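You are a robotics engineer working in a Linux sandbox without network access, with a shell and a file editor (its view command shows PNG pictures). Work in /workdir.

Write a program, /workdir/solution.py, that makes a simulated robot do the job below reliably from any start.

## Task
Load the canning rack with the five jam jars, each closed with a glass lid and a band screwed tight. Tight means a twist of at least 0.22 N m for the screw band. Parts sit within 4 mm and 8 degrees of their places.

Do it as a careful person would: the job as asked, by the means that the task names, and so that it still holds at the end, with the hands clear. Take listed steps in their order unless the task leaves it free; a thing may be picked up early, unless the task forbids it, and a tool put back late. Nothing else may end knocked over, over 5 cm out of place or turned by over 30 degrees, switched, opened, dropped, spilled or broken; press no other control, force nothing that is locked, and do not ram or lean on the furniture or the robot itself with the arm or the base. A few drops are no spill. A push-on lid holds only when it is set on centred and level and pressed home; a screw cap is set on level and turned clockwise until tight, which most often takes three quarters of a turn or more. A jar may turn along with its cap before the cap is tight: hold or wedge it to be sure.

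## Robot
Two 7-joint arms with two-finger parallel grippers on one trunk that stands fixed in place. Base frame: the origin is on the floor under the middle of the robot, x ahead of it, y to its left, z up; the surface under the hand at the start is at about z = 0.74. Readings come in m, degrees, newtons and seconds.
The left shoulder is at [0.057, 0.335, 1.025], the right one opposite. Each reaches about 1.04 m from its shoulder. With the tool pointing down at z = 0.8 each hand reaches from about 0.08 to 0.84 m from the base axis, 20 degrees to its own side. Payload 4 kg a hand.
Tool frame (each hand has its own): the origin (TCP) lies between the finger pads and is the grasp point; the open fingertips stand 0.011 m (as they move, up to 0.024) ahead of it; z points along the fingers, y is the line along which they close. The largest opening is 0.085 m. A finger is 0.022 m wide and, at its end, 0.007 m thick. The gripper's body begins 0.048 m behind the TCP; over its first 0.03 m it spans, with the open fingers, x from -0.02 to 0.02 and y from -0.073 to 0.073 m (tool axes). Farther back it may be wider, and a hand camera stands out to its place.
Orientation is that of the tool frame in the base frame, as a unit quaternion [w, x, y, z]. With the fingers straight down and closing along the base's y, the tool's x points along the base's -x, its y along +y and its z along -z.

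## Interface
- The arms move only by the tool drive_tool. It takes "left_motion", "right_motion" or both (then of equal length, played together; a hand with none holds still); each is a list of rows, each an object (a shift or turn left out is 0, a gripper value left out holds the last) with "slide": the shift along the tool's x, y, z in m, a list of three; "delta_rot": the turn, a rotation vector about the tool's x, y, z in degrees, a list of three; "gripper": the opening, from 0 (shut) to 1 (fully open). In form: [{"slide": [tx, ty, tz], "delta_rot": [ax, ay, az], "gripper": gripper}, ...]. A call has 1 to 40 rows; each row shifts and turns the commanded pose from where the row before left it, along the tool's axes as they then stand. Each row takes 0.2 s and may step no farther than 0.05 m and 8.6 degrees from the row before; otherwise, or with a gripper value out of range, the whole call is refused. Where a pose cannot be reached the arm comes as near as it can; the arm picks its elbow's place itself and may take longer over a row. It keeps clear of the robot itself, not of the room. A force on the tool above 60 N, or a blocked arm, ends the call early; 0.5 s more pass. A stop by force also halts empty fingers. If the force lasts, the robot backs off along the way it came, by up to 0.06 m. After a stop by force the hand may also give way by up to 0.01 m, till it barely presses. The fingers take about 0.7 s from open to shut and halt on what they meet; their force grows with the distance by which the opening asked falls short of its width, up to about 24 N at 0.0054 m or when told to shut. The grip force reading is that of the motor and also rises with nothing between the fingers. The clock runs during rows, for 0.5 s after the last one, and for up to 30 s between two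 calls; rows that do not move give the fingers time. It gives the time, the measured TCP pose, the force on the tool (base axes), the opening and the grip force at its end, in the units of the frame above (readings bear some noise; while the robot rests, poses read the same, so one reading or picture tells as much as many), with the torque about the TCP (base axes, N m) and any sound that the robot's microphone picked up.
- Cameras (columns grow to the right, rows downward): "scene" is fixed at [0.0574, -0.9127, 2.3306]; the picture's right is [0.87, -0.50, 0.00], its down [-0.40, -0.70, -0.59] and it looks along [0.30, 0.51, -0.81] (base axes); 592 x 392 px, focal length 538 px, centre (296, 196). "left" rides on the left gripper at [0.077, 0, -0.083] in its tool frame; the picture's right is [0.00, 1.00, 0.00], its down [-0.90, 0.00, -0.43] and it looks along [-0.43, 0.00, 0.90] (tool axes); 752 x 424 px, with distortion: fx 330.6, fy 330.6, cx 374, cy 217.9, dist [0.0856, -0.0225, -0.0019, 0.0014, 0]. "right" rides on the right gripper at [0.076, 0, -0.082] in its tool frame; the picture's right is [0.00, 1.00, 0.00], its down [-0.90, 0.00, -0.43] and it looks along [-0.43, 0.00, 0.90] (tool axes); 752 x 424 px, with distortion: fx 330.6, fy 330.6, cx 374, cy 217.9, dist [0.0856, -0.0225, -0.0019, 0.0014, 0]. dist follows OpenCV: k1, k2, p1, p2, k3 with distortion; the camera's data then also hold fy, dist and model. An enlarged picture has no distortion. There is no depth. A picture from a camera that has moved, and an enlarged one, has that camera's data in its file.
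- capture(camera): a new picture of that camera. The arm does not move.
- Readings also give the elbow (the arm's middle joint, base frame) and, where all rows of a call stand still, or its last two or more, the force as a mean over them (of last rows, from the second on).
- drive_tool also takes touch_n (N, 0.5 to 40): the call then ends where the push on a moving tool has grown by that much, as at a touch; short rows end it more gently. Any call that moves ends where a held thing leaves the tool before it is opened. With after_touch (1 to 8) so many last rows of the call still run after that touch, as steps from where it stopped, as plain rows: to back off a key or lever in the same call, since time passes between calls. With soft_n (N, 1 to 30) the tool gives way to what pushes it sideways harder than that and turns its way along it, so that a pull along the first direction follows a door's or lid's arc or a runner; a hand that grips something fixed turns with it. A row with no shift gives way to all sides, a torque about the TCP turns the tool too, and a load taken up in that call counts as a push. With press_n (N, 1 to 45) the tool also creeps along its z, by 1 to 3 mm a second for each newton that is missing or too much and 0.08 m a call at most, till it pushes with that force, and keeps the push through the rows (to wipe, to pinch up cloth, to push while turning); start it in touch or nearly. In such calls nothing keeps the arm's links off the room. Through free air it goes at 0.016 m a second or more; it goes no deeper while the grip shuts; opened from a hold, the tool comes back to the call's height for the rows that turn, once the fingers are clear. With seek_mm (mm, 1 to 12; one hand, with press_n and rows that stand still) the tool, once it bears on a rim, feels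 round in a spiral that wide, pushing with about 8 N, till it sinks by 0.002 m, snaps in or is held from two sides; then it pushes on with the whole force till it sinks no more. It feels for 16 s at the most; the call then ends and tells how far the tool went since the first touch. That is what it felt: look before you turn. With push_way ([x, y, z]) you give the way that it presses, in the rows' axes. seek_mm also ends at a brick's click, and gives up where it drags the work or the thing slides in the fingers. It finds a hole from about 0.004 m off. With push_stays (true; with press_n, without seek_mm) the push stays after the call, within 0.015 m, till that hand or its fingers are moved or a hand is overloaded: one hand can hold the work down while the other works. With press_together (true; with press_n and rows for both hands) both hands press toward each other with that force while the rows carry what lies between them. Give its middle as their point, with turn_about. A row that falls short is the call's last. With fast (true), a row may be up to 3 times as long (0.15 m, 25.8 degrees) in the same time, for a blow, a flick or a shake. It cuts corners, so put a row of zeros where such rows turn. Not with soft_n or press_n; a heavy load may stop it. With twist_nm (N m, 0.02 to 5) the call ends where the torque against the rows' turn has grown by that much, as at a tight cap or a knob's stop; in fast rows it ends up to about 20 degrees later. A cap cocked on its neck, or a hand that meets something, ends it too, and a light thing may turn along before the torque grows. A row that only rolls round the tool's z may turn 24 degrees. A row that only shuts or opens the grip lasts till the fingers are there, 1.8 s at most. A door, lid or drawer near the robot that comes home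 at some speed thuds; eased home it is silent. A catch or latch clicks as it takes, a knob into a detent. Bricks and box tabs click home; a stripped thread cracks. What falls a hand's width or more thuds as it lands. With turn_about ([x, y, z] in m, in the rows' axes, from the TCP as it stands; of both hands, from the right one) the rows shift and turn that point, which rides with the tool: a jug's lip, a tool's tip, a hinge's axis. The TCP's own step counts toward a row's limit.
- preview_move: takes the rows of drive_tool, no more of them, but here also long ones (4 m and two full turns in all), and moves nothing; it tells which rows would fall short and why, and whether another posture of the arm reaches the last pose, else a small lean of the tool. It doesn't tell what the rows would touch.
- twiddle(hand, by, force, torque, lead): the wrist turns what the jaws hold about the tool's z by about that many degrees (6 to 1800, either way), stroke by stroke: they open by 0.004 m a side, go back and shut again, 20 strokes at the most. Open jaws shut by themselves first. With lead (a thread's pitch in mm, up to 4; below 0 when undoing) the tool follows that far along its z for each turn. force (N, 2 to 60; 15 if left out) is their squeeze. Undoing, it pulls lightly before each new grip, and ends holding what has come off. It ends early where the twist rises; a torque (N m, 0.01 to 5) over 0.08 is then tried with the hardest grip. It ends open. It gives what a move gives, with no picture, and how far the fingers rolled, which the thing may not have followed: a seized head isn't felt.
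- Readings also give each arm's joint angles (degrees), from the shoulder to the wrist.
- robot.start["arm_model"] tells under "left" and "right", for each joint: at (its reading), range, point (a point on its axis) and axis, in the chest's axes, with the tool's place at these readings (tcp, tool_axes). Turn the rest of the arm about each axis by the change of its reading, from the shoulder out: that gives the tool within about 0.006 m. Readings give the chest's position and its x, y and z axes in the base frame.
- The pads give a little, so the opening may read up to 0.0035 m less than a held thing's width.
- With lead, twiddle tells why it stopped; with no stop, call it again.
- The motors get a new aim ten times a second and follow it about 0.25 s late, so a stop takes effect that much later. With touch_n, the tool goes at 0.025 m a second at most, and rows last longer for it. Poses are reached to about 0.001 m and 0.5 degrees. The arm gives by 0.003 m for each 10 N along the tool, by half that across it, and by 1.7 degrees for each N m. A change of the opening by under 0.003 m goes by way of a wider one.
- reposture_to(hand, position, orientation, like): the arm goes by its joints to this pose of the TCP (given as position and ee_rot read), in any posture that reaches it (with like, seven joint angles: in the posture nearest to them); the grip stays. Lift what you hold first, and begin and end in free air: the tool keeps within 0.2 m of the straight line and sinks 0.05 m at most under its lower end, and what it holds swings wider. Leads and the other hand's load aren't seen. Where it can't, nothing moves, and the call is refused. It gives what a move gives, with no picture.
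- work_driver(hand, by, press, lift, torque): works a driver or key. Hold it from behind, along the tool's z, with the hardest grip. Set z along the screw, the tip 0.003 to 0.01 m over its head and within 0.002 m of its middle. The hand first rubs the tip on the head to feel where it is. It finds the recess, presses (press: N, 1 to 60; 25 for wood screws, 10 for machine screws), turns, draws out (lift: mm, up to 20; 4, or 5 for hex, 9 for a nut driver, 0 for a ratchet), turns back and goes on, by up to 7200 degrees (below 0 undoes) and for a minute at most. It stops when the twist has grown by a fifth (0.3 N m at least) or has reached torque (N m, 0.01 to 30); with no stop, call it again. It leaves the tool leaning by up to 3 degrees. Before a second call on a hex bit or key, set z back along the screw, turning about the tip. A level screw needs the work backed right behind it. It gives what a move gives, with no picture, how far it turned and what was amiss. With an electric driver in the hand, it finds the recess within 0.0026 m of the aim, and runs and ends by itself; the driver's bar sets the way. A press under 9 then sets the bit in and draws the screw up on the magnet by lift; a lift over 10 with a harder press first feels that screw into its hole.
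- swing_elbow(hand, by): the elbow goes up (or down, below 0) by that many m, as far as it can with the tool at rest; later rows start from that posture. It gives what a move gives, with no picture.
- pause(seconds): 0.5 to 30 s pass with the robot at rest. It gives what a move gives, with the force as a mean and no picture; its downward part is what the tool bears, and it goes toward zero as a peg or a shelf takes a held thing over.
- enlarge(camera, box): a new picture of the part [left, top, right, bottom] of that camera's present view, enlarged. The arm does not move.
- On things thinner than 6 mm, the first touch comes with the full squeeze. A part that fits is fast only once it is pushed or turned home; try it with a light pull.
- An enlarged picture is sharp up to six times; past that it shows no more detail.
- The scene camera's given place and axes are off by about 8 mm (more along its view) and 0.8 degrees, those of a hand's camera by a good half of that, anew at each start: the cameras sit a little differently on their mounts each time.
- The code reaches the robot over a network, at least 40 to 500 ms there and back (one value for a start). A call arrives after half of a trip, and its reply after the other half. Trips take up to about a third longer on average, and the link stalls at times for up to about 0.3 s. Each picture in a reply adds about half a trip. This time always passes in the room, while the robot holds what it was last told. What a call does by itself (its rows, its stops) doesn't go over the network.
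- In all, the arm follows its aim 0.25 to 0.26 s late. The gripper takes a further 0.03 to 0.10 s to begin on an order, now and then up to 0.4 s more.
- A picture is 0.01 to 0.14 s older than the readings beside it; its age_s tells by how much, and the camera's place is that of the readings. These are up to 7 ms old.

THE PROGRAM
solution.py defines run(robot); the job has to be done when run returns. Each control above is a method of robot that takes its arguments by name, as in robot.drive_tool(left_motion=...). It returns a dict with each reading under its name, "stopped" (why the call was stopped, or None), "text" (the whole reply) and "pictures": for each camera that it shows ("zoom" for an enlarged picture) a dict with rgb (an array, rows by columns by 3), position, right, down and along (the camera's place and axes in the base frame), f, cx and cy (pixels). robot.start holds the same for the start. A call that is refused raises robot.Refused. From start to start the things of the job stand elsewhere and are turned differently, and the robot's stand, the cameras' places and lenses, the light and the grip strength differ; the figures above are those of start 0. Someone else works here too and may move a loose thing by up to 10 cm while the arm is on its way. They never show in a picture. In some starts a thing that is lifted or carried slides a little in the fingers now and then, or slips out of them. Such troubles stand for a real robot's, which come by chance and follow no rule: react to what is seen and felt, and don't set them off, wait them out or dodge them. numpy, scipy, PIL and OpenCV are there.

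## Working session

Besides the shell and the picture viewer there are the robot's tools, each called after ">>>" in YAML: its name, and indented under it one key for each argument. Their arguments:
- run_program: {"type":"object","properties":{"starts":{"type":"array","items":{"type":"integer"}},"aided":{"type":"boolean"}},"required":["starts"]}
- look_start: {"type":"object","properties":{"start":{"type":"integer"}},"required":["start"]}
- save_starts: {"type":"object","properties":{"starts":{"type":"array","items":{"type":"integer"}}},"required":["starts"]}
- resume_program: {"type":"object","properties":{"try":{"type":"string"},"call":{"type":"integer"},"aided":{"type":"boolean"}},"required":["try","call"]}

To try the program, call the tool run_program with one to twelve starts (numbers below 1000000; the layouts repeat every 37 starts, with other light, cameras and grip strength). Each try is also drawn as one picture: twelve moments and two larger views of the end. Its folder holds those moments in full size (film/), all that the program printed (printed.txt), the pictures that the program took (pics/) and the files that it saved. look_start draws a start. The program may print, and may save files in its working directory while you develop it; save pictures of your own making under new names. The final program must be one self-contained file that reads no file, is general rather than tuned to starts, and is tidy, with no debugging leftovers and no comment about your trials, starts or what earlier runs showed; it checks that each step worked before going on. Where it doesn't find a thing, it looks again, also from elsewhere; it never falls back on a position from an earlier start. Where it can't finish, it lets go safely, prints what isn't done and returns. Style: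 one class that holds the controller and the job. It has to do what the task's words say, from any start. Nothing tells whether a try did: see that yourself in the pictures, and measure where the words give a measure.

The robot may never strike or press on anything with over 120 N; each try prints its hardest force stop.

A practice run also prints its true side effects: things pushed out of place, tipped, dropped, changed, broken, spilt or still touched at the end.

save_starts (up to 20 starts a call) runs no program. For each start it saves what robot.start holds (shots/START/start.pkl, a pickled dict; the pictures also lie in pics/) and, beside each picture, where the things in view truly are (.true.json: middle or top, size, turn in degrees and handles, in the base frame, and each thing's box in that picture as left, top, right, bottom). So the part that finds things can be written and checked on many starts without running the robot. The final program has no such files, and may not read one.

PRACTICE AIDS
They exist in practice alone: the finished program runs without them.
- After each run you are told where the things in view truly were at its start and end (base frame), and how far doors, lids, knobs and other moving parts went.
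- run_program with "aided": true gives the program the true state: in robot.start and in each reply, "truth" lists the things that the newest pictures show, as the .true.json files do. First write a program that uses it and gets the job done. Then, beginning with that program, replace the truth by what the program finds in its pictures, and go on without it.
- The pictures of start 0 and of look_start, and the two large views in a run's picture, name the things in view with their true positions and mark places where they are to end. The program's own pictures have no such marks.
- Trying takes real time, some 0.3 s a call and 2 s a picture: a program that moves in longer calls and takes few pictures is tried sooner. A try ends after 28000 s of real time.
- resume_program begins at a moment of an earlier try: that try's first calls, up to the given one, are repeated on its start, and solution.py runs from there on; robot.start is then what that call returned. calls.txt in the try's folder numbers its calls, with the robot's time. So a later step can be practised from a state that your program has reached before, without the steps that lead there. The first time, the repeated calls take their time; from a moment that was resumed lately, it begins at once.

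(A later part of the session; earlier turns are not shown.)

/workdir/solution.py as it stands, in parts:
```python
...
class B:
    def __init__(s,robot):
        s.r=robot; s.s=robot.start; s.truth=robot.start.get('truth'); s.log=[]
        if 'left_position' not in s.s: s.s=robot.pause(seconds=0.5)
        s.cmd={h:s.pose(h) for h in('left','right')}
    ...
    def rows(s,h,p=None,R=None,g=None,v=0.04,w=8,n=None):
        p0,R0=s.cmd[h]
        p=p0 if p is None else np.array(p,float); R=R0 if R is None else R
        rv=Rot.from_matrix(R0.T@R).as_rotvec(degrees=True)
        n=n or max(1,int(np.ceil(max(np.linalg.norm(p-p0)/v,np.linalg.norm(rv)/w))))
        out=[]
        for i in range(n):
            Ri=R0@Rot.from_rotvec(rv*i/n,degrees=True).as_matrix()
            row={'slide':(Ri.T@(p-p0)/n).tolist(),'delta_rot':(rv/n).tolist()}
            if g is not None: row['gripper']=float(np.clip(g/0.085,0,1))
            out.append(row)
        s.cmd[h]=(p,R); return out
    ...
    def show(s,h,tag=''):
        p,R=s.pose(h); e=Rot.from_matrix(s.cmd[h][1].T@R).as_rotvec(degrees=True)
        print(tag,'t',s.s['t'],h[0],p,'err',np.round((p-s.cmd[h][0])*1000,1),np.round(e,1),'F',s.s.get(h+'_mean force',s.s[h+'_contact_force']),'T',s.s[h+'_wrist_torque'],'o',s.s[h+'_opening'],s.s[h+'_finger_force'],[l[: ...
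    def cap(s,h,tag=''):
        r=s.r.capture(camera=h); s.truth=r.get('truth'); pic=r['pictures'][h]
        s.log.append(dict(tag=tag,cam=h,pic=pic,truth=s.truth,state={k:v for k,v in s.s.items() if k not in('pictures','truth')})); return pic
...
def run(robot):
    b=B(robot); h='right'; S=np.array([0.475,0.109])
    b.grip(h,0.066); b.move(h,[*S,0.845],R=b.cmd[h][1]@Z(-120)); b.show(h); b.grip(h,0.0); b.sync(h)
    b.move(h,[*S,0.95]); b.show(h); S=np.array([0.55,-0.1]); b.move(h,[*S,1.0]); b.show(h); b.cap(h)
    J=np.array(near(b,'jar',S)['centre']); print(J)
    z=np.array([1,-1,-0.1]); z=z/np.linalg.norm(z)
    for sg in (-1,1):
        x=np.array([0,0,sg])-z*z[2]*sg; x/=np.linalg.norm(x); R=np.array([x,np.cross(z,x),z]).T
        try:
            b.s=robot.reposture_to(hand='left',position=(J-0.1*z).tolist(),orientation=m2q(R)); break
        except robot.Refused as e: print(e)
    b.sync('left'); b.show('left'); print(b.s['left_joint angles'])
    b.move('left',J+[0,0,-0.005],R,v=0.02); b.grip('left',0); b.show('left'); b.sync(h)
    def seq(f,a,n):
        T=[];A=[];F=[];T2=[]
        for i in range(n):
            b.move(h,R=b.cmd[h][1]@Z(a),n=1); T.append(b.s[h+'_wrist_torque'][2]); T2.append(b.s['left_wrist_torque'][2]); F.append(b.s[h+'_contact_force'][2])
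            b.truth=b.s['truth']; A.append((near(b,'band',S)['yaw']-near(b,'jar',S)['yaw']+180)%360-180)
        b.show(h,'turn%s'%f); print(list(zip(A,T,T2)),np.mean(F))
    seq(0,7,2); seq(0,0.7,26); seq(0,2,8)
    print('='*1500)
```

View /workdir/tmp/a.png

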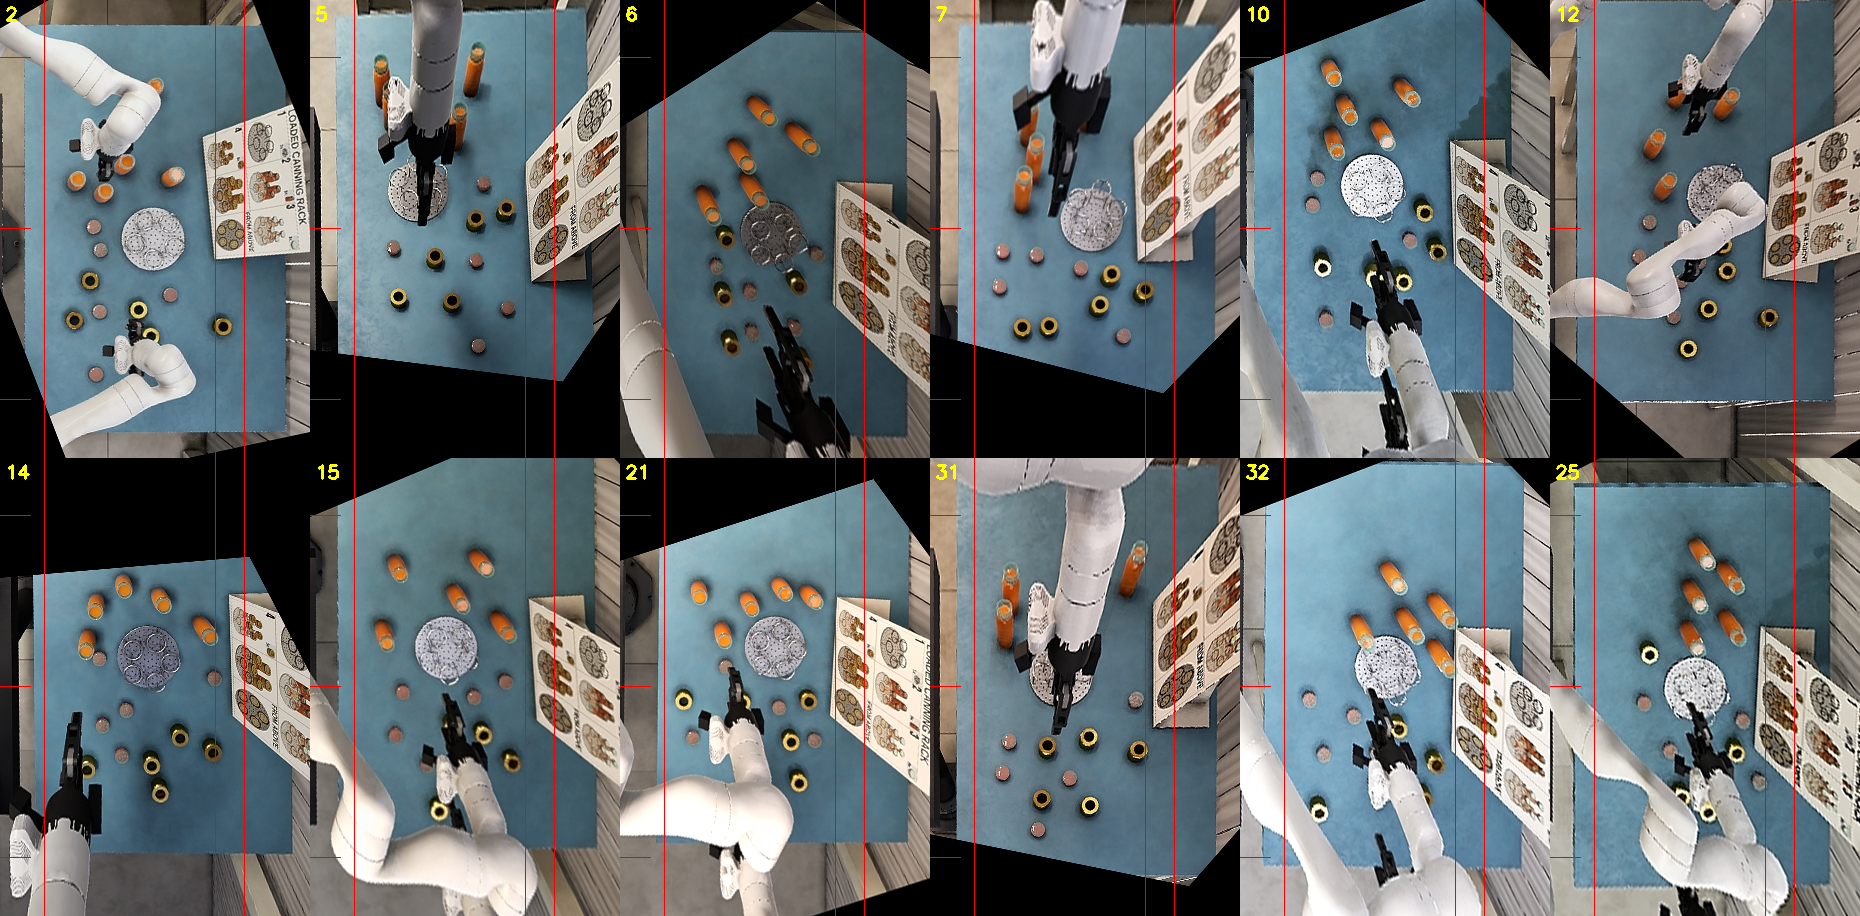

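```bash
cd /workdir; cat > dev/a1.py <<'E'
import numpy as np, cv2, pickle
from scipy.spatial.transform import Rotation
np.set_printoptions(precision=4, suppress=True, linewidth=200)
UP=np.array([0,0,1.]); SIDE={'left':1,'right':-1}
RADIUS={'jar':0.027,'lid':0.023,'band':0.028}; HEIGHT={'jar':0.086,'lid':0.016,'band':0.024}
GRIP={'jar':(0.056,0.040),'lid':(0.0115,0.0035),'band':(0.015,0.004)}
SEAT={'jar':0.005,'lid':0.084,'band':0.085}
class Canner:
    def __init__(s,robot):
        s.robot=robot; s.now=robot.start; s.table=0.74; s.log=[]
        s.shoulder={h:np.array([0.057,0.335*k,1.025]) for h,k in SIDE.items()}
        s.aim={h:s.measured(h) for h in SIDE}; s.busy=None; s.level=[0]*5
        s.truth=robot.start['truth']; s.held=None; s.n=0
    # truth
    def upd(s,r,h=None,tag=''):
        s.n+=1
        old=s.truth; s.truth=r['truth']
        if len(old)!=len(s.truth): print('  count',len(old),len(s.truth)); return
        for i,(a,b) in enumerate(zip(old,s.truth)):
            if i!=s.held and (np.linalg.norm(np.subtract(a['centre'],b['centre']))>0.0035 or abs(a['tilt']-b['tilt'])>3): print('  MOVED call',s.n,s.now['t'],tag,i,a['name'],a['centre'],b['centre'],b['tilt'],a['yaw'],b['yaw'],h and s.now[h+'_position'])
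        if s.held is not None and h:
            p,R=s.measured(h); t=s.truth[s.held]; rel=R.T@(t['centre']-p)
            if s.rel is not None and (np.linalg.norm(rel-s.rel)>0.0018 or t['tilt']>1): print('  SLIDE call',s.n,s.now['t'],tag,t['name'],s.rel,rel,t['tilt'],t['centre'],p,s.now[h+'_opening'],r['stopped'])
            s.rel=rel
    def things(s,k): return [(i,np.array(t['centre'])) for i,t in enumerate(s.truth) if t['name'].endswith(k)]
    def slots(s):
        i,c=s.things('rack')[0]; a=np.radians(s.truth[i]['yaw']+90+72*np.arange(5)); return c[:2]+0.07*np.c_[np.cos(a),np.sin(a)]
    def look(s,h,tag):
        r=s.robot.capture(camera=h); s.upd(r,h,'look'); pic=dict(r['pictures'][h]); pic['rgb']=cv2.imencode('.png',pic['rgb'])[1]
        s.log.append(dict(tag=tag,cam=h,pic=pic,truth=s.truth,held=s.held,call=s.n,state={k:v for k,v in s.now.items() if k not in('pictures','truth')}))
    # motion
    @staticmethod
    def frame(heading,tilt):
        h,t=np.radians([heading,tilt]); out=np.array([np.cos(h),np.sin(h),0]); x=np.cos(t)*out+np.sin(t)*UP; z=np.sin(t)*out-np.cos(t)*UP
        return np.column_stack([x,np.cross(z,x),z])
    def measured(s,h): return np.array(s.now[h+'_position']),Rotation.from_quat(np.roll(s.now[h+'_ee_rot'],-1)).as_matrix()
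    def bearing(s,h,p): d=p[:2]-s.shoulder[h][:2]; return np.degrees(np.arctan2(d[1],d[0]))
    def pose(s,h):
        p,R=s.aim[h]; guess=s.bearing(h,p)-SIDE[h]*s.now[h+'_joint angles'][6]
        hd=np.degrees(np.arctan2(R[0,1],-R[1,1])); hd=guess+(hd-guess+180)%360-180
        return np.r_[p,hd,np.degrees(np.arctan2(R[2,0],-R[2,2]))]
    def stretch(s,h,p,R): return np.linalg.norm(p-0.3095*R[:,2]-s.shoulder[h])
    def in_reach(s,h,p,R,far=0.726):
        w=p-0.3095*R[:,2]-s.shoulder[h]; d=np.hypot(*w[:2])
        lo,hi=np.sqrt(np.maximum(np.array([0.258,far])**2-w[2]**2,1e-4))
        return p+np.r_[w[:2]*(np.clip(d,lo,hi)/d-1),0]
    def row(s,h,p,R):
        p0,R0=s.aim[h]; s.aim[h]=(p,R)
        return {'slide':(R0.T@(p-p0)).tolist(),'delta_rot':Rotation.from_matrix(R0.T@R).as_rotvec(degrees=True).tolist()}
    def path(s,h,poses,step=0.045,opening=None):
        rows=[]; a=s.pose(h)
        for b in poses:
            b=np.asarray(b,float); n=max(1,int(np.ceil(max(np.linalg.norm((b-a)[:3])/step,np.linalg.norm((b-a)[3:])/8))))
            for q in np.linspace(a,b,n+1)[1:]:
                R=s.frame(*q[3:]); rows.append(s.row(h,s.in_reach(h,q[:3],R),R))
            a=b
        if opening is not None: rows[0]['gripper']=opening/0.085
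        return rows
    def drive(s,h,rows,**kw):
        for i in range(0,len(rows),40):
            s.now=s.robot.drive_tool(**{h+'_motion':rows[i:i+40]},**kw); s.upd(s.now,h,'drive')
            ex=[l[:170] for l in s.now['text'].split('\n') if not l.startswith(('t:','left_','right_','chest','left joints','right joints')) and 'as much as was asked' not in l]
            if ex: print('   !',s.n,ex,s.now[h+'_joint angles'])
            if s.now['stopped'] or 'out of reach' in s.now['text']:
                s.aim[h]=s.measured(h); return False
        return True
    def move(s,h,*poses,step=0.045,opening=None,**kw): return s.drive(h,s.path(h,poses,step,opening),**kw)
    def grip(s,h,o): s.drive(h,[{'gripper':o/0.085}]); return s.now[h+'_opening']
    def settle(s,h,pose,tol=0.0005):
        for i in range(3):
            e=pose[:3]-s.measured(h)[0]
            if np.hypot(*e[:2])<tol and abs(e[2])<0.001: break
            s.drive(h,[s.row(h,s.aim[h][0]+e,s.aim[h][1])])
            s.aim[h]=(pose[:3].copy(),s.aim[h][1])
    def show(s,h,tag): print(tag,s.n,s.now['t'],h[0],s.measured(h)[0],s.pose(h)[3:].round(),s.now.get(h+'_mean force',s.now[h+'_contact_force']),s.now[h+'_wrist_torque'],s.now[h+'_opening'],s.now[h+'_finger_force'])
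    def rise(s,h,z):
        q=s.pose(h); q[2]=max(q[2],z); return q
    def use(s,h):
        if s.busy not in(None,h): s.move(s.busy,s.rise(s.busy,0.9),[0.36,0.45*SIDE[s.busy],0.98,0,5])
        s.busy=h
    @staticmethod
    def tip(o): return np.sqrt(0.0572**2-(o/2-0.005)**2)-0.0327
    def pad(s,kind,tilt):
        t=np.radians(tilt); level,clear=GRIP[kind]; x=-0.006*np.sin(t)
        c=np.array([x,0,s.tip(2*RADIUS[kind])-(level-clear-(0.011+x)*np.sin(t))/np.cos(t)])
        return c+level*np.array([-np.sin(t),0,np.cos(t)])
    def body(s,o):
        t=s.tip(o); y=o/2
        half=[(x,y+dy,t-dz,r) for dy,dz,r,w in((0.004,0.004,0.004,0.007),(0.006,0.016,0.006,0.006),(0.009,0.03,0.009,0.005),(0.016,0.05,0.016,0.005)) for x in(-w,w)]+[(0,0.053,-0.068,0.02)]
        return np.array(half+[(x,-y,z,r) for x,y,z,r in half]+[(0,0,z,0.046) for z in(-0.095,-0.14,-0.19,-0.25)]+[(0.082,0,-0.094,0.033),(0.055,0,-0.165,0.045)])
    def obstacles(s,but):
        o=[(*c[:2],RADIUS[k],c[2]+HEIGHT[k]/2) for k in RADIUS for i,c in s.things(k)]+[(*c,0.033,0.774) for c in s.slots()]
        return np.array([c for c in o if np.hypot(c[0]-but[0],c[1]-but[1])>0.02])
    def room(s,body,p,R,obs):
        c=p+body[:,:3]@R.T
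        side=np.linalg.norm(c[:,None,:2]-obs[:,:2],axis=2)-obs[:,2]; over=c[:,None,2]-obs[:,3]
        return np.min(np.hypot(side.clip(0),over.clip(0))+np.maximum(side,over).clip(None,0)-body[:,3:])
    def at(s,point,off,hd,tilt): return np.r_[point-s.frame(hd,tilt)@off,hd,tilt]
    def stances(s,h,point,off,tilt,opening,lift):
        obs=s.obstacles(point); body=s.body(opening); b=s.bearing(h,point); out=[]
        for rel in range(-140,141,5):
            R=s.frame(b+rel,tilt); p=point-R@off
            if s.stretch(h,p,R)>0.262 and max(s.stretch(h,p+k*UP,R) for k in(0,lift))<0.716: out.append((b+rel,s.room(body,p,R,obs),rel))
        return np.array(out).reshape(-1,3)
    def plan(s,h,kind,src,dst):
        best=(np.inf,)
        for tilt in range(-10,56,5):
            off=s.pad(kind,tilt); cost=abs(tilt)*(1 if tilt>0 else 3); hs=[]
            for pt,play in((src,0.024),(dst,0.01)):
                st=s.stances(h,pt,off,tilt,2*RADIUS[kind]+play,0.05)
                if not len(st): cost=np.inf; break
                c=np.maximum(0.008-st[:,1],0)*4000+np.maximum(0.03-st[:,1],0)*300+np.abs(st[:,2])*0.08; cost+=c.min(); hs.append(st[c.argmin(),0])
            if cost<best[0]: best=(cost,h,tilt,*hs)
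        return best
    def arc(s,h,point,off,tilt,opening,lift):
        st=s.stances(h,point,off,tilt,opening,lift); st=st[st[:,1]>0.002]
        if not len(st): return None
        run=max(np.split(st,np.where(np.diff(st[:,2])>6)[0]+1),key=len); return run[-1,0],run[0,0]
    def viewpose(s,h,point,hd,tilt,angle,z):
        R=s.frame(hd,tilt); ray=R@[-np.sin(np.radians(angle)),0,np.cos(np.radians(angle))]; cam=R@[0.077,0,-0.083]
        p=point-ray*(z+cam[2]-point[2])/-ray[2]-cam
        return np.r_[s.in_reach(h,p,R,0.71),hd,tilt]
    def transfer(s,kind,k):
        S=s.slots()[k]; dst=np.r_[S,0.74+SEAT[kind]]; rack=s.things('rack')[0][1]
        home='left' if kind=='jar' else 'right'
        loose=[(i,c) for i,c in s.things(kind) if np.hypot(*(c-rack)[:2])>0.11 and s.truth[i]['tilt']<5]
        if not loose: return None
        i,c=max(loose,key=lambda ic:np.hypot(*(ic[1]-s.shoulder[home])[:2]))
        for again in range(3):
            src=np.r_[s.truth[i]['centre'][:2],0.74]
            plan=min((s.plan(h,kind,src,dst) for h in SIDE),key=lambda p:p[0]-(12 if p[1:2]==(s.busy,) else 0)); print(kind,k,i,src,np.round(plan[0]),plan[1],np.round(plan[2:]))
            _,h,tilt,h0,h1=plan; s.use(h); off=s.pad(kind,tilt); w=2*RADIUS[kind]
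            grasp=s.at(src,off,h0,tilt); hover=grasp+[0,0,0.075 if kind=='jar' else 0.055,0,0]; high=hover.copy(); high[2]=max(high[2],0.89)
            s.move(h,s.rise(h,0.89),high,hover,opening=w+0.026); s.look(h,'pick '+kind)
            if np.hypot(*(s.truth[i]['centre']-src)[:2])<0.002: break
        s.aim[h]=s.measured(h)
        s.move(h,grasp,step=0.02,touch_n=6); s.settle(h,grasp,0.001); o=s.grip(h,0); s.show(h,' grip')
        if abs(o-w)>0.004: s.grip(h,0.08); s.move(h,s.rise(h,0.89)); return False
        s.held=i; s.rel=None; s.look(h,'grasp '+kind)
        if kind=='band': h1,h2=s.arc(h,dst,off,tilt,w+0.008,0.03)
        z=grasp[2]+0.118
        view=s.viewpose(h,dst,h1,tilt,10,z)
        s.move(h,s.rise(h,z),step=0.03) and s.move(h,view,step=0.035); s.look(h,'place '+kind)
        if abs(s.now[h+'_opening']-w)>0.004:
            s.show(h,' LOST'); s.held=None; s.grip(h,0.08); s.look(h,'lost'); print(s.truth[i]); s.move(h,s.rise(h,0.89)); return False
        p,R=s.measured(h); off2=R.T@(s.truth[i]['centre']-UP*HEIGHT[kind]/2-p)
        if np.linalg.norm(off2-off)>0.0015: off=off2
        dst[:2]=s.slots()[k] if kind=='jar' else min((c for j,c in s.things('jar')),key=lambda c:np.hypot(*(c-dst)[:2]))[:2]
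        put=s.at(dst,off,h1,tilt); over=put+[0,0,0.036 if kind=='jar' else 0.012 if kind=='lid' else 0.02,0,0]; high=over.copy(); high[2]=z
        s.move(h,high,over,step=0.025); s.settle(h,over)
        s.move(h,put-[0,0,0.004,0,0],step=0.005,touch_n=5); s.show(h,' put'); print('    dz',round((s.measured(h)[0][2]-put[2])*1000,1),s.truth[i]['centre']-dst,s.truth[i]['tilt'])
        if kind=='band':
            s.state(k); s.turned[k]=s.turn(h,off,h1-h2,8); s.state(k)
        s.held=None; s.grip(h,w+0.01)
        q=s.rise(h,0.9); s.move(h,q,step=0.03); s.aim[h]=s.measured(h); s.look(h,'after '+kind); print('    end',s.truth[i]['centre']-dst,s.truth[i]['tilt'])
        return np.linalg.norm(s.truth[i]['centre']-dst-UP*HEIGHT[kind]/2)<0.008
    def state(s,k):
        S=s.slots()[k]; t=[s.truth[min(s.things(n),key=lambda ic:np.hypot(*(ic[1][:2]-S)))[0]] for n in('jar','band','rack')]
        print('      rel',(t[1]['yaw']-t[0]['yaw']+180)%360-180,'z',t[1]['centre'][2],t[1]['tilt'],'jar',((t[0]['centre'][:2]-S)*1000).round(1),t[0]['yaw'],t[0]['tilt'],'rack',t[2]['centre'][:2],t[2]['yaw'])
    def turn(s,h,off,by,force,step=8.4,wait=2,**kw):
        q=s.pose(h); way=s.frame(*q[3:]).T@-UP
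        if abs(q[4])<1:
            way=UP.copy(); step=step*2.5
        else: kw.update(turn_about=off.tolist(),push_way=way.tolist())
        n=int(np.ceil(by/step))
        s.drive(h,[{}]*wait+[{'delta_rot':(way*by/n).tolist()}]*n,press_n=force,**kw); s.aim[h]=s.measured(h); s.show(h,'  turn')
        return q[3]-s.pose(h)[3]
    def screw(s,k):
        S=s.slots()[k]; best=None
        for h in SIDE:
            for tilt in range(0,46,5):
                t=np.radians(tilt); off=np.array([-0.011*min(1,tilt/5),0,s.tip(0.036)])
                a=s.arc(h,np.r_[S,0.845],off,tilt,0.036,0.01)
                if a:
                    sc=min(a[0]-a[1],200)-2*tilt+(25 if h==s.busy else 0)
                    if best is None or sc>best[0]: best=(sc,h,tilt,off,a)
        sc,h,tilt,off,(h1,h2)=best; print('screw',k,best); s.use(h)
        top=np.r_[S,0.847]
        s.move(h,s.rise(h,0.9),s.viewpose(h,top,h1,tilt,20,0.905),opening=0.035); s.look(h,'screw')
        for n in range(12):
            i,c=min(s.things('band'),key=lambda ic:np.hypot(*(ic[1][:2]-S))); top=c+0.012*UP
            over=s.at(top+0.004*UP,off,h1,tilt)
            s.move(h,over); s.aim[h]=s.measured(h); s.settle(h,over,0.001)
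            s.move(h,over-[0,0,0.01,0,0],touch_n=4,step=0.005)
            left=490-s.turned[k]; by=min(left,h1-h2)
            if by>1: s.turned[k]+=s.turn(h,off,by,12); s.state(k)
            if h1-h2-max(by,0)>25:
                s.turn(h,off,10,45,step=2,wait=5); s.state(k)
                for j in range(5):
                    s.turn(h,off,3,45,step=1.5,wait=0); p,R=s.measured(h); print('      twist',round((s.now[h+'_wrist_torque']-np.cross(R@off,s.now[h+'_contact_force']))[2],2),end=''); s.state(k)
                break
            s.move(h,s.pose(h)+[0,0,0.014,0,0]); s.aim[h]=s.measured(h)
        s.move(h,s.rise(h,0.92),step=0.015); s.aim[h]=s.measured(h); s.look(h,'tight'); s.state(k)
    def run(s):
        for h in('right','left'):
            s.use(h)
            for x in(0.42,0.68): s.move(h,[x,0.3*SIDE[h],1.05,0,25]); s.look(h,'survey')
        for h in('right','left'):
            s.use(h); c=np.r_[s.things('rack')[0][1][:2],0.745]; b=s.bearing(h,c)
            for rel,tilt,z in((75,8,0.92),(0,45,0.9),(-75,8,0.92),(0,15,0.89)):
                s.move(h,s.viewpose(h,c,b+rel,tilt,18,z)); s.look(h,'calib')
        s.turned=[0]*5
        for kind in RADIUS:
            home='left' if kind=='jar' else 'right'
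            for k in np.argsort(-np.linalg.norm(s.slots()-s.shoulder[home][:2],axis=1)):
                if s.level[k]!=list(RADIUS).index(kind): continue
                for i in range(3):
                    if s.transfer(kind,k): s.level[k]+=1; break
        for k in np.argsort(s.slots()[:,1]):
            if s.level[k]==3: s.screw(k)
def run(robot):
    c=Canner(robot)
    try: c.run()
    except Exception:
        import traceback; print(traceback.format_exc())
    pickle.dump(c.log,open('log.pkl','wb')); print('='*1500)
E
cp dev/a1.py solution.py; cat > tmp/t3.py <<'E'
import sys,json,time; sys.path.insert(0,'dev')
from a1 import *
class R: pass
for st in range(37):
    r=R(); r.start=pickle.load(open(f'shots/{st}/start.pkl','rb')); r.start['truth']=json.load(open(f'shots/{st}/pics/000_scene.true.json'))['things']
    c=Canner(r); out=[]
    if st not in(1,6,12,14,24,21): continue
    for kind in RADIUS:
        home='left' if kind=='jar' else 'right'
        ks=np.argsort(-np.linalg.norm(c.slots()-c.shoulder[home][:2],axis=1)); th=sorted(c.things(kind),key=lambda ic:-np.hypot(*(ic[1]-c.shoulder[home])[:2]))
        for k,(i,p) in zip(ks,th):
            t=time.time();pl=min((c.plan(h,kind,np.r_[p[:2],0.74],np.r_[c.slots()[k],0.74+SEAT[kind]]) for h in SIDE),key=lambda p:p[0]); out.append('%s%d/%d'%(pl[1][0],pl[2],pl[0]))
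    print(st,*out,time.time()-t)
E
python3 tmp/t3.py
```

```text
1 l10/13 l5/8 l0/0 l0/2 r0/1 r0/0 l0/1 r0/0 l0/0 r0/3 r10/10 r0/0 r0/2 r0/2 r0/0 0.18386101722717285
6 l10/13 l10/13 l0/0 l0/2 r0/2 r20/23 r15/15 r0/0 r0/0 l0/0 r15/17 r15/15 r0/0 r0/0 l0/0 0.2327287197113037
12 l15/17 l10/12 l5/6 l0/3 l0/3 l10/12 l20/22 l0/1 r20/20 l0/0 r35/35 l20/23 r20/24 r20/20 r10/10 0.14198660850524902
14 l15/18 l0/3 l0/0 l0/2 l0/3 l30/30 l5/9 l0/0 r5/5 r0/0 r20/20 r20/20 r5/6 r5/7 r0/0 0.20847535133361816
21 l15/18 l5/8 l0/0 l0/2 l0/3 r35/35 l15/15 l10/10 l20/20 l0/0 l30/30 r35/35 r20/20 l0/0 l0/0 0.2333998680114746
24 l10/13 l0/3 l0/0 l0/2 l0/3 l0/6 l0/1 l10/10 r5/5 l0/0 l10/10 l10/15 r10/10 l0/0 l0/0 0.22950387001037598
```

>>> run_program:
  starts: [12,6,1]
  aided: true

```text
start 12: the program ran to its end; ended at 118 s after 57 calls; force stops 0; side effects: canner jar5 is still touched; picture: runs/010_start12/film.png
truly, at the start (base frame, m): canning rack middle [0.731, 0.113, 0.757], turned -174.0 degrees; apricot jam jar middle [0.739, 0.406, 0.783], turned 69.0 degrees; glass jar lid middle [0.599, -0.185, 0.748], turned -92.0 degrees; apricot jam jar middle [0.494, 0.269, 0.783], turned -89.0 degrees; glass jar lid middle [0.661, -0.119, 0.748], turned 87.0 degrees; apricot jam jar middle [0.708, 0.552, 0.783], turned 90.0 degrees; glass jar lid middle [0.454, -0.1, 0.748], turned -81.0 degrees; apricot jam jar middle [0.531, 0.125, 0.783], turned 16.0 degrees; glass jar lid middle [0.489, 0.019, 0.748], turned 39.0 degrees; apricot jam jar middle [0.579, 0.445, 0.783], turned -114.0 degrees; glass jar lid middle [0.573, -0.31, 0.748], turned 119.0 degrees; screw band middle [0.898, -0.314, 0.752], turned -172.0 degrees; screw band middle [0.619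, -0.423, 0.752], turned -14.0 degrees; screw band middle [0.739, -0.065, 0.752], turned -87.0 degrees; screw band middle [0.753, -0.155, 0.752], turned 96.0 degrees; screw band middle [0.689, -0.285, 0.752], turned 2.0 degrees
truly, at the end (base frame, m): canning rack middle [0.731, 0.113, 0.757], turned -174.0 degrees; apricot jam jar middle [0.8, 0.097, 0.788], turned 51.0 degrees; glass jar lid middle [0.599, -0.185, 0.748], turned -92.0 degrees; apricot jam jar middle [0.494, 0.269, 0.783], turned -89.0 degrees; glass jar lid middle [0.661, -0.119, 0.748], turned 87.0 degrees; apricot jam jar middle [0.708, 0.552, 0.783], turned 90.0 degrees; glass jar lid middle [0.454, -0.1, 0.748], turned -81.0 degrees; apricot jam jar middle [0.531, 0.125, 0.783], turned 16.0 degrees; glass jar lid middle [0.489, 0.019, 0.748], turned 39.0 degrees; apricot jam jar middle [0.658, 0.109, 0.899], turned -114.0 degrees; screw band middle [0.898, -0.314, 0.752], turned -172.0 degrees; screw band middle [0.619, -0.423, 0.752], turned -14.0 degrees; screw band middle [0.739, -0.065, 0.752], turned -87.0 degrees; screw band middle [0.753, -0.155, 0.752], turned 96.0 degrees; screw band middle [0.689, -0.285, 0.752], turned 2.0 degrees; leaflet middle [0.996, 0.029, 0.873], turned -94.0 degrees
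9, 107.7, 65.6, 94.4, -101.5, -175.2]
Traceback (most recent call last):
  File "solution.py", line 213, in run
    try: c.run()
         ~~~~~^^
  File "solution.py", line 208, in run
    if s.transfer(kind,k): s.level[k]+=1; break
       ~~~~~~~~~~^^^^^^^^
  File "solution.py", line 150, in transfer
    s.move(h,high,over,step=0.025); s.settle(h,over)
                                    ~~~~~~~~^^^^^^^^
  File "solution.py", line 73, in settle
    s.drive(h,[s.row(h,s.aim[h][0]+e,s.aim[h][1])])
    ~~~~~~~^^^^^^^^^^^^^^^^^^^^^^^^^^^^^^^^^^^^^^^^
  File "solution.py", line 61, in drive
    s.now=s.robot.drive_tool(**{h+'_motion':rows[i:i+40]},**kw); s.upd(s.now,h,'drive')
          ~~~~~~~~~~~~~~~~~~^^^^^^^^^^^^^^^^^^^^^^^^^^^^^^^^^^^
Refused: row 1 steps farther than a row can; nothing moved

============================================================================================================================================================================================================================================================================================================================================================================================================================================================================================================================================================================================================================================================================================================================================================================================================================================================================================================================================================================================================================================================================================================================================================================================================================================================================================================================================================================================================================================================================================================================================================

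start 6: the program ran to its end; ended at 97 s after 57 calls; force stops 0; side effects: canner jar3 is still touched; picture: runs/010_start6/film.png
truly, at the start (base frame, m): canning rack middle [0.666, 0.004, 0.757], turned -90.0 degrees; apricot jam jar middle [0.429, 0.14, 0.783], turned -166.0 degrees; glass jar lid middle [0.742, -0.313, 0.748], turned -109.0 degrees; apricot jam jar middle [0.538, 0.305, 0.783], turned -167.0 degrees; glass jar lid middle [0.82, -0.062, 0.748], turned 111.0 degrees; apricot jam jar middle [0.606, 0.453, 0.783], turned -150.0 degrees; glass jar lid middle [0.597, -0.333, 0.748], turned 125.0 degrees; apricot jam jar middle [0.579, 0.192, 0.783], turned 37.0 degrees; glass jar lid middle [0.59, -0.194, 0.748], turned -149.0 degrees; apricot jam jar middle [0.739, 0.362, 0.783], turned 146.0 degrees; glass jar lid middle [0.474, -0.108, 0.748], turned -126.0 degrees; screw band middle [0.746, -0.153, 0.752], turned -1.0 degrees; screw band middle [0.521, -0.363, 0.752], turned -179.0 degrees; screw band middle [0.502, -0.001, 0.752], turned 138.0 degrees; screw band middle [0.764, -0.417, 0.752], turned -33.0 degrees; screw band middle [0.495, -0.197, 0.752], turned 34.0 degrees
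truly, at the end (base frame, m): canning rack middle [0.666, 0.004, 0.757], turned -90.0 degrees; apricot jam jar middle [0.429, 0.14, 0.783], turned -166.0 degrees; glass jar lid middle [0.742, -0.313, 0.748], turned -109.0 degrees; apricot jam jar middle [0.538, 0.305, 0.783], turned -167.0 degrees; glass jar lid middle [0.82, -0.062, 0.748], turned 111.0 degrees; apricot jam jar middle [0.641, 0.042, 0.9], turned -147.0 degrees; glass jar lid middle [0.597, -0.333, 0.748], turned 125.0 degrees; apricot jam jar middle [0.579, 0.192, 0.783], turned 37.0 degrees; glass jar lid middle [0.59, -0.194, 0.748], turned -149.0 degrees; apricot jam jar middle [0.735, 0.004, 0.788], turned 118.0 degrees; glass jar lid middle [0.474, -0.108, 0.748], turned -126.0 degrees; screw band middle [0.746, -0.153, 0.752], turned -1.0 degrees; screw band middle [0.521, -0.363, 0.752], turned -179.0 degrees; screw band middle [0.502, -0.001, 0.752], turned 138.0 degrees; screw band middle [0.764, -0.417, 0.752], turned -33.0 degrees; screw band middle [0.495, -0.197, 0.752], turned 34.0 degrees
8, 107.5, 63.3, 93.6, -101.1, -175.4]
Traceback (most recent call last):
  File "solution.py", line 213, in run
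    try: c.run()
         ~~~~~^^
  File "solution.py", line 208, in run
    if s.transfer(kind,k): s.level[k]+=1; break
       ~~~~~~~~~~^^^^^^^^
  File "solution.py", line 150, in transfer
    s.move(h,high,over,step=0.025); s.settle(h,over)
                                    ~~~~~~~~^^^^^^^^
  File "solution.py", line 73, in settle
    s.drive(h,[s.row(h,s.aim[h][0]+e,s.aim[h][1])])
    ~~~~~~~^^^^^^^^^^^^^^^^^^^^^^^^^^^^^^^^^^^^^^^^
  File "solution.py", line 61, in drive
    s.now=s.robot.drive_tool(**{h+'_motion':rows[i:i+40]},**kw); s.upd(s.now,h,'drive')
          ~~~~~~~~~~~~~~~~~~^^^^^^^^^^^^^^^^^^^^^^^^^^^^^^^^^^^
Refused: row 1 steps farther than a row can; nothing moved

============================================================================================================================================================================================================================================================================================================================================================================================================================================================================================================================================================================================================================================================================================================================================================================================================================================================================================================================================================================================================================================================================================================================================================================================================================================================================================================================================================================================================================================================================================================================================================

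start 1: the program ran to its end; ended at 96 s after 58 calls; force stops 0; side effects: canner jar1 is still touched; picture: runs/010_start1/film.png
truly, at the start (base frame, m): canning rack middle [0.437, -0.062, 0.757], turned 105.0 degrees; apricot jam jar middle [0.533, 0.219, 0.783], turned -86.0 degrees; glass jar lid middle [0.725, -0.138, 0.748], turned -59.0 degrees; apricot jam jar middle [0.321, 0.168, 0.783], turned -161.0 degrees; glass jar lid middle [0.409, -0.339, 0.748], turned -164.0 degrees; apricot jam jar middle [0.728, 0.219, 0.783], turned -171.0 degrees; glass jar lid middle [0.412, -0.251, 0.748], turned -76.0 degrees; apricot jam jar middle [0.732, 0.049, 0.783], turned -32.0 degrees; glass jar lid middle [0.646, -0.391, 0.748], turned 45.0 degrees; apricot jam jar middle [0.762, 0.391, 0.783], turned -59.0 degrees; glass jar lid middle [0.632, 0.026, 0.748], turned 39.0 degrees; screw band middle [0.648, -0.264, 0.752], turned -172.0 degrees; screw band middle [0.808, -0.426, 0.752], turned -10.0 degrees; screw band middle [0.636, -0.498, 0.752], turned 135.0 degrees; screw band middle [0.631, -0.161, 0.752], turned -150.0 degrees; screw band middle [0.523, -0.4, 0.752], turned -176.0 degrees
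truly, at the end (base frame, m): canning rack middle [0.437, -0.062, 0.757], turned 105.0 degrees; apricot jam jar middle [0.432, -0.055, 0.903], turned -72.0 degrees; glass jar lid middle [0.725, -0.138, 0.748], turned -59.0 degrees; apricot jam jar middle [0.321, 0.168, 0.783], turned -161.0 degrees; glass jar lid middle [0.409, -0.339, 0.748], turned -164.0 degrees; apricot jam jar middle [0.728, 0.219, 0.783], turned -171.0 degrees; glass jar lid middle [0.412, -0.251, 0.748], turned -76.0 degrees; apricot jam jar middle [0.502, -0.087, 0.788], turned -54.0 degrees; glass jar lid middle [0.646, -0.391, 0.748], turned 45.0 degrees; apricot jam jar middle [0.762, 0.391, 0.783], turned -59.0 degrees; glass jar lid middle [0.632, 0.026, 0.748], turned 39.0 degrees; screw band middle [0.648, -0.264, 0.752], turned -172.0 degrees; screw band middle [0.808, -0.426, 0.752], turned -10.0 degrees; screw band middle [0.636, -0.498, 0.752], turned 135.0 degrees; screw band middle [0.631, -0.161, 0.752], turned -150.0 degrees; screw band middle [0.523, -0.4, 0.752], turned -176.0 degrees
4, 116.7, 79.8, 95.6, -117.7, -175.5]
Traceback (most recent call last):
  File "solution.py", line 213, in run
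    try: c.run()
         ~~~~~^^
  File "solution.py", line 208, in run
    if s.transfer(kind,k): s.level[k]+=1; break
       ~~~~~~~~~~^^^^^^^^
  File "solution.py", line 150, in transfer
    s.move(h,high,over,step=0.025); s.settle(h,over)
                                    ~~~~~~~~^^^^^^^^
  File "solution.py", line 73, in settle
    s.drive(h,[s.row(h,s.aim[h][0]+e,s.aim[h][1])])
    ~~~~~~~^^^^^^^^^^^^^^^^^^^^^^^^^^^^^^^^^^^^^^^^
  File "solution.py", line 61, in drive
    s.now=s.robot.drive_tool(**{h+'_motion':rows[i:i+40]},**kw); s.upd(s.now,h,'drive')
          ~~~~~~~~~~~~~~~~~~^^^^^^^^^^^^^^^^^^^^^^^^^^^^^^^^^^^
Refused: row 1 steps farther than a row can; nothing moved

============================================================================================================================================================================================================================================================================================================================================================================================================================================================================================================================================================================================================================================================================================================================================================================================================================================================================================================================================================================================================================================================================================================================================================================================================================================================================================================================================================================================================================================================================================================================================================
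```

```bash
cd /workdir; for d in $(ls -d runs/* | tail -3); do echo $d; ls -la --time-style=full-iso $d | grep -E 'pkl|printed'; grep -E 'MOVED|SLIDE|LOST|!|Error|count' $d/printed.txt | cut -c1-330 | head -20; done
```

```text
runs/010_start1
-rw-r--r--  1 agent agent 8921821 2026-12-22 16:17:26.716163929 +0000 log.pkl
-rw-r--r--  1 agent agent    4992 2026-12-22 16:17:26.716163929 +0000 printed.txt
  count 16 15
  count 15 16
  MOVED call 9 19.1 look 9 glass jar lid [0.632, 0.026, 0.748] [0.762, 0.391, 0.783] 0 39.0 -59.0 [0.679, 0.2976, 1.0495]
  MOVED call 9 19.1 look 10 screw band [0.648, -0.264, 0.752] [0.632, 0.026, 0.748] 0 -172.0 39.0 [0.679, 0.2976, 1.0495]
  MOVED call 9 19.1 look 11 screw band [0.808, -0.426, 0.752] [0.648, -0.264, 0.752] 0 -10.0 -172.0 [0.679, 0.2976, 1.0495]
  MOVED call 9 19.1 look 12 screw band [0.636, -0.498, 0.752] [0.808, -0.426, 0.752] 0 135.0 -10.0 [0.679, 0.2976, 1.0495]
  MOVED call 9 19.1 look 13 screw band [0.631, -0.161, 0.752] [0.636, -0.498, 0.752] 0 -150.0 135.0 [0.679, 0.2976, 1.0495]
  MOVED call 9 19.1 look 14 screw band [0.523, -0.4, 0.752] [0.631, -0.161, 0.752] 0 -176.0 -150.0 [0.679, 0.2976, 1.0495]
  MOVED call 9 19.1 look 15 leaflet [0.929, 0.05, 0.873] [0.523, -0.4, 0.752] 0 -88.0 -176.0 [0.679, 0.2976, 1.0495]
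  count 16 13
  count 13 14
  count 14 15
  count 15 16
  count 16 14
  count 14 15
  count 15 16
  MOVED call 38 69.4 drive 7 apricot jam jar [0.721, -0.023, 0.783] [0.72, -0.022, 0.899] 0 -39.0 -39.0 [0.7208, -0.0224, 0.9187]
  SLIDE call 38 69.4 drive glass jar lid [-0.1713  0.3471  0.0245] [-0.1901  0.3482  0.1393] 0 [0.412, -0.251, 0.748] [ 0.7208 -0.0224  0.9187] 0.0537 None
  count 16 15
  count 15 14
runs/010_start12
-rw-r--r--  1 agent agent 8288219 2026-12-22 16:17:45.160164603 +0000 log.pkl
-rw-r--r--  1 agent agent    6331 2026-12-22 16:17:45.160164603 +0000 printed.txt
  MOVED call 21 49.7 look 5 apricot jam jar [0.708, 0.552, 0.783] [0.454, -0.1, 0.748] 0 90.0 -81.0 [0.7065, 0.1045, 0.9211]
  MOVED call 21 49.7 look 6 glass jar lid [0.454, -0.1, 0.748] [0.531, 0.125, 0.783] 0 -81.0 16.0 [0.7065, 0.1045, 0.9211]
  MOVED call 21 49.7 look 7 apricot jam jar [0.531, 0.125, 0.783] [0.489, 0.019, 0.748] 0 16.0 39.0 [0.7065, 0.1045, 0.9211]
  MOVED call 21 49.7 look 8 glass jar lid [0.489, 0.019, 0.748] [0.579, 0.445, 0.783] 0 39.0 -114.0 [0.7065, 0.1045, 0.9211]
  MOVED call 21 49.7 look 9 apricot jam jar [0.579, 0.445, 0.783] [0.573, -0.31, 0.748] 0 -114.0 119.0 [0.7065, 0.1045, 0.9211]
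  MOVED call 21 49.7 look 10 glass jar lid [0.573, -0.31, 0.748] [0.898, -0.314, 0.752] 0 119.0 -172.0 [0.7065, 0.1045, 0.9211]
  MOVED call 21 49.7 look 11 screw band [0.898, -0.314, 0.752] [0.619, -0.423, 0.752] 0 -172.0 -14.0 [0.7065, 0.1045, 0.9211]
  MOVED call 21 49.7 look 12 screw band [0.619, -0.423, 0.752] [0.739, -0.065, 0.752] 0 -14.0 -87.0 [0.7065, 0.1045, 0.9211]
  MOVED call 21 49.7 look 13 screw band [0.739, -0.065, 0.752] [0.753, -0.155, 0.752] 0 -87.0 96.0 [0.7065, 0.1045, 0.9211]
  MOVED call 21 49.7 look 14 screw band [0.753, -0.155, 0.752] [0.689, -0.285, 0.752] 0 96.0 2.0 [0.7065, 0.1045, 0.9211]
  MOVED call 21 49.7 look 15 screw band [0.689, -0.285, 0.752] [0.996, 0.029, 0.873] 0 2.0 -94.0 [0.7065, 0.1045, 0.9211]
  count 16 15
  count 15 16
  MOVED call 35 77.4 look 5 apricot jam jar [0.708, 0.552, 0.783] [0.454, -0.1, 0.748] 0 90.0 -81.0 [0.7237, 0.1152, 0.9203]
  MOVED call 35 77.4 look 6 glass jar lid [0.454, -0.1, 0.748] [0.531, 0.125, 0.783] 0 -81.0 16.0 [0.7237, 0.1152, 0.9203]
  MOVED call 35 77.4 look 7 apricot jam jar [0.531, 0.125, 0.783] [0.489, 0.019, 0.748] 0 16.0 39.0 [0.7237, 0.1152, 0.9203]
  MOVED call 35 77.4 look 8 glass jar lid [0.489, 0.019, 0.748] [0.579, 0.445, 0.783] 0 39.0 -114.0 [0.7237, 0.1152, 0.9203]
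  MOVED call 35 77.4 look 9 apricot jam jar [0.579, 0.445, 0.783] [0.573, -0.31, 0.748] 0 -114.0 119.0 [0.7237, 0.1152, 0.9203]
  MOVED call 35 77.4 look 10 glass jar lid [0.573, -0.31, 0.748] [0.898, -0.314, 0.752] 0 119.0 -172.0 [0.7237, 0.1152, 0.9203]
  MOVED call 35 77.4 look 11 screw band [0.898, -0.314, 0.752] [0.619, -0.423, 0.752] 0 -172.0 -14.0 [0.7237, 0.1152, 0.9203]
runs/010_start6
-rw-r--r--  1 agent agent 8151502 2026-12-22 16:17:23.848163824 +0000 log.pkl
-rw-r--r--  1 agent agent    3717 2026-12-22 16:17:23.852163824 +0000 printed.txt
  MOVED call 44 81.2 drive 5 apricot jam jar [0.606, 0.453, 0.783] [0.667, 0.447, 0.783] 0 -150.0 -143.0 [0.6061, 0.453, 0.874]
  MOVED call 46 83.0 drive 5 apricot jam jar [0.67, 0.447, 0.783] [0.694, 0.445, 0.783] 0 -143.0 -142.0 [0.6702, 0.4467, 0.8755]
   ! 54 ['left hand out of reach, approached as far as the arm can: row 12 (row 12: joint 7 at its end (1 is at the shoulder); short by 0.008 m and 0.0 degrees)'] [56.7, 77.9, 109.7, 63.4, 91.6, -102.7, -175.2]
   ! 56 ['left hand out of reach, approached as far as the arm can: row 1 (row 1: joint 7 at its end (1 is at the shoulder); short by 0.022 m and 0.0 degrees)'] [57.2, 76.8, 107.5, 63.3, 93.6, -101.1, -175.4]
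```

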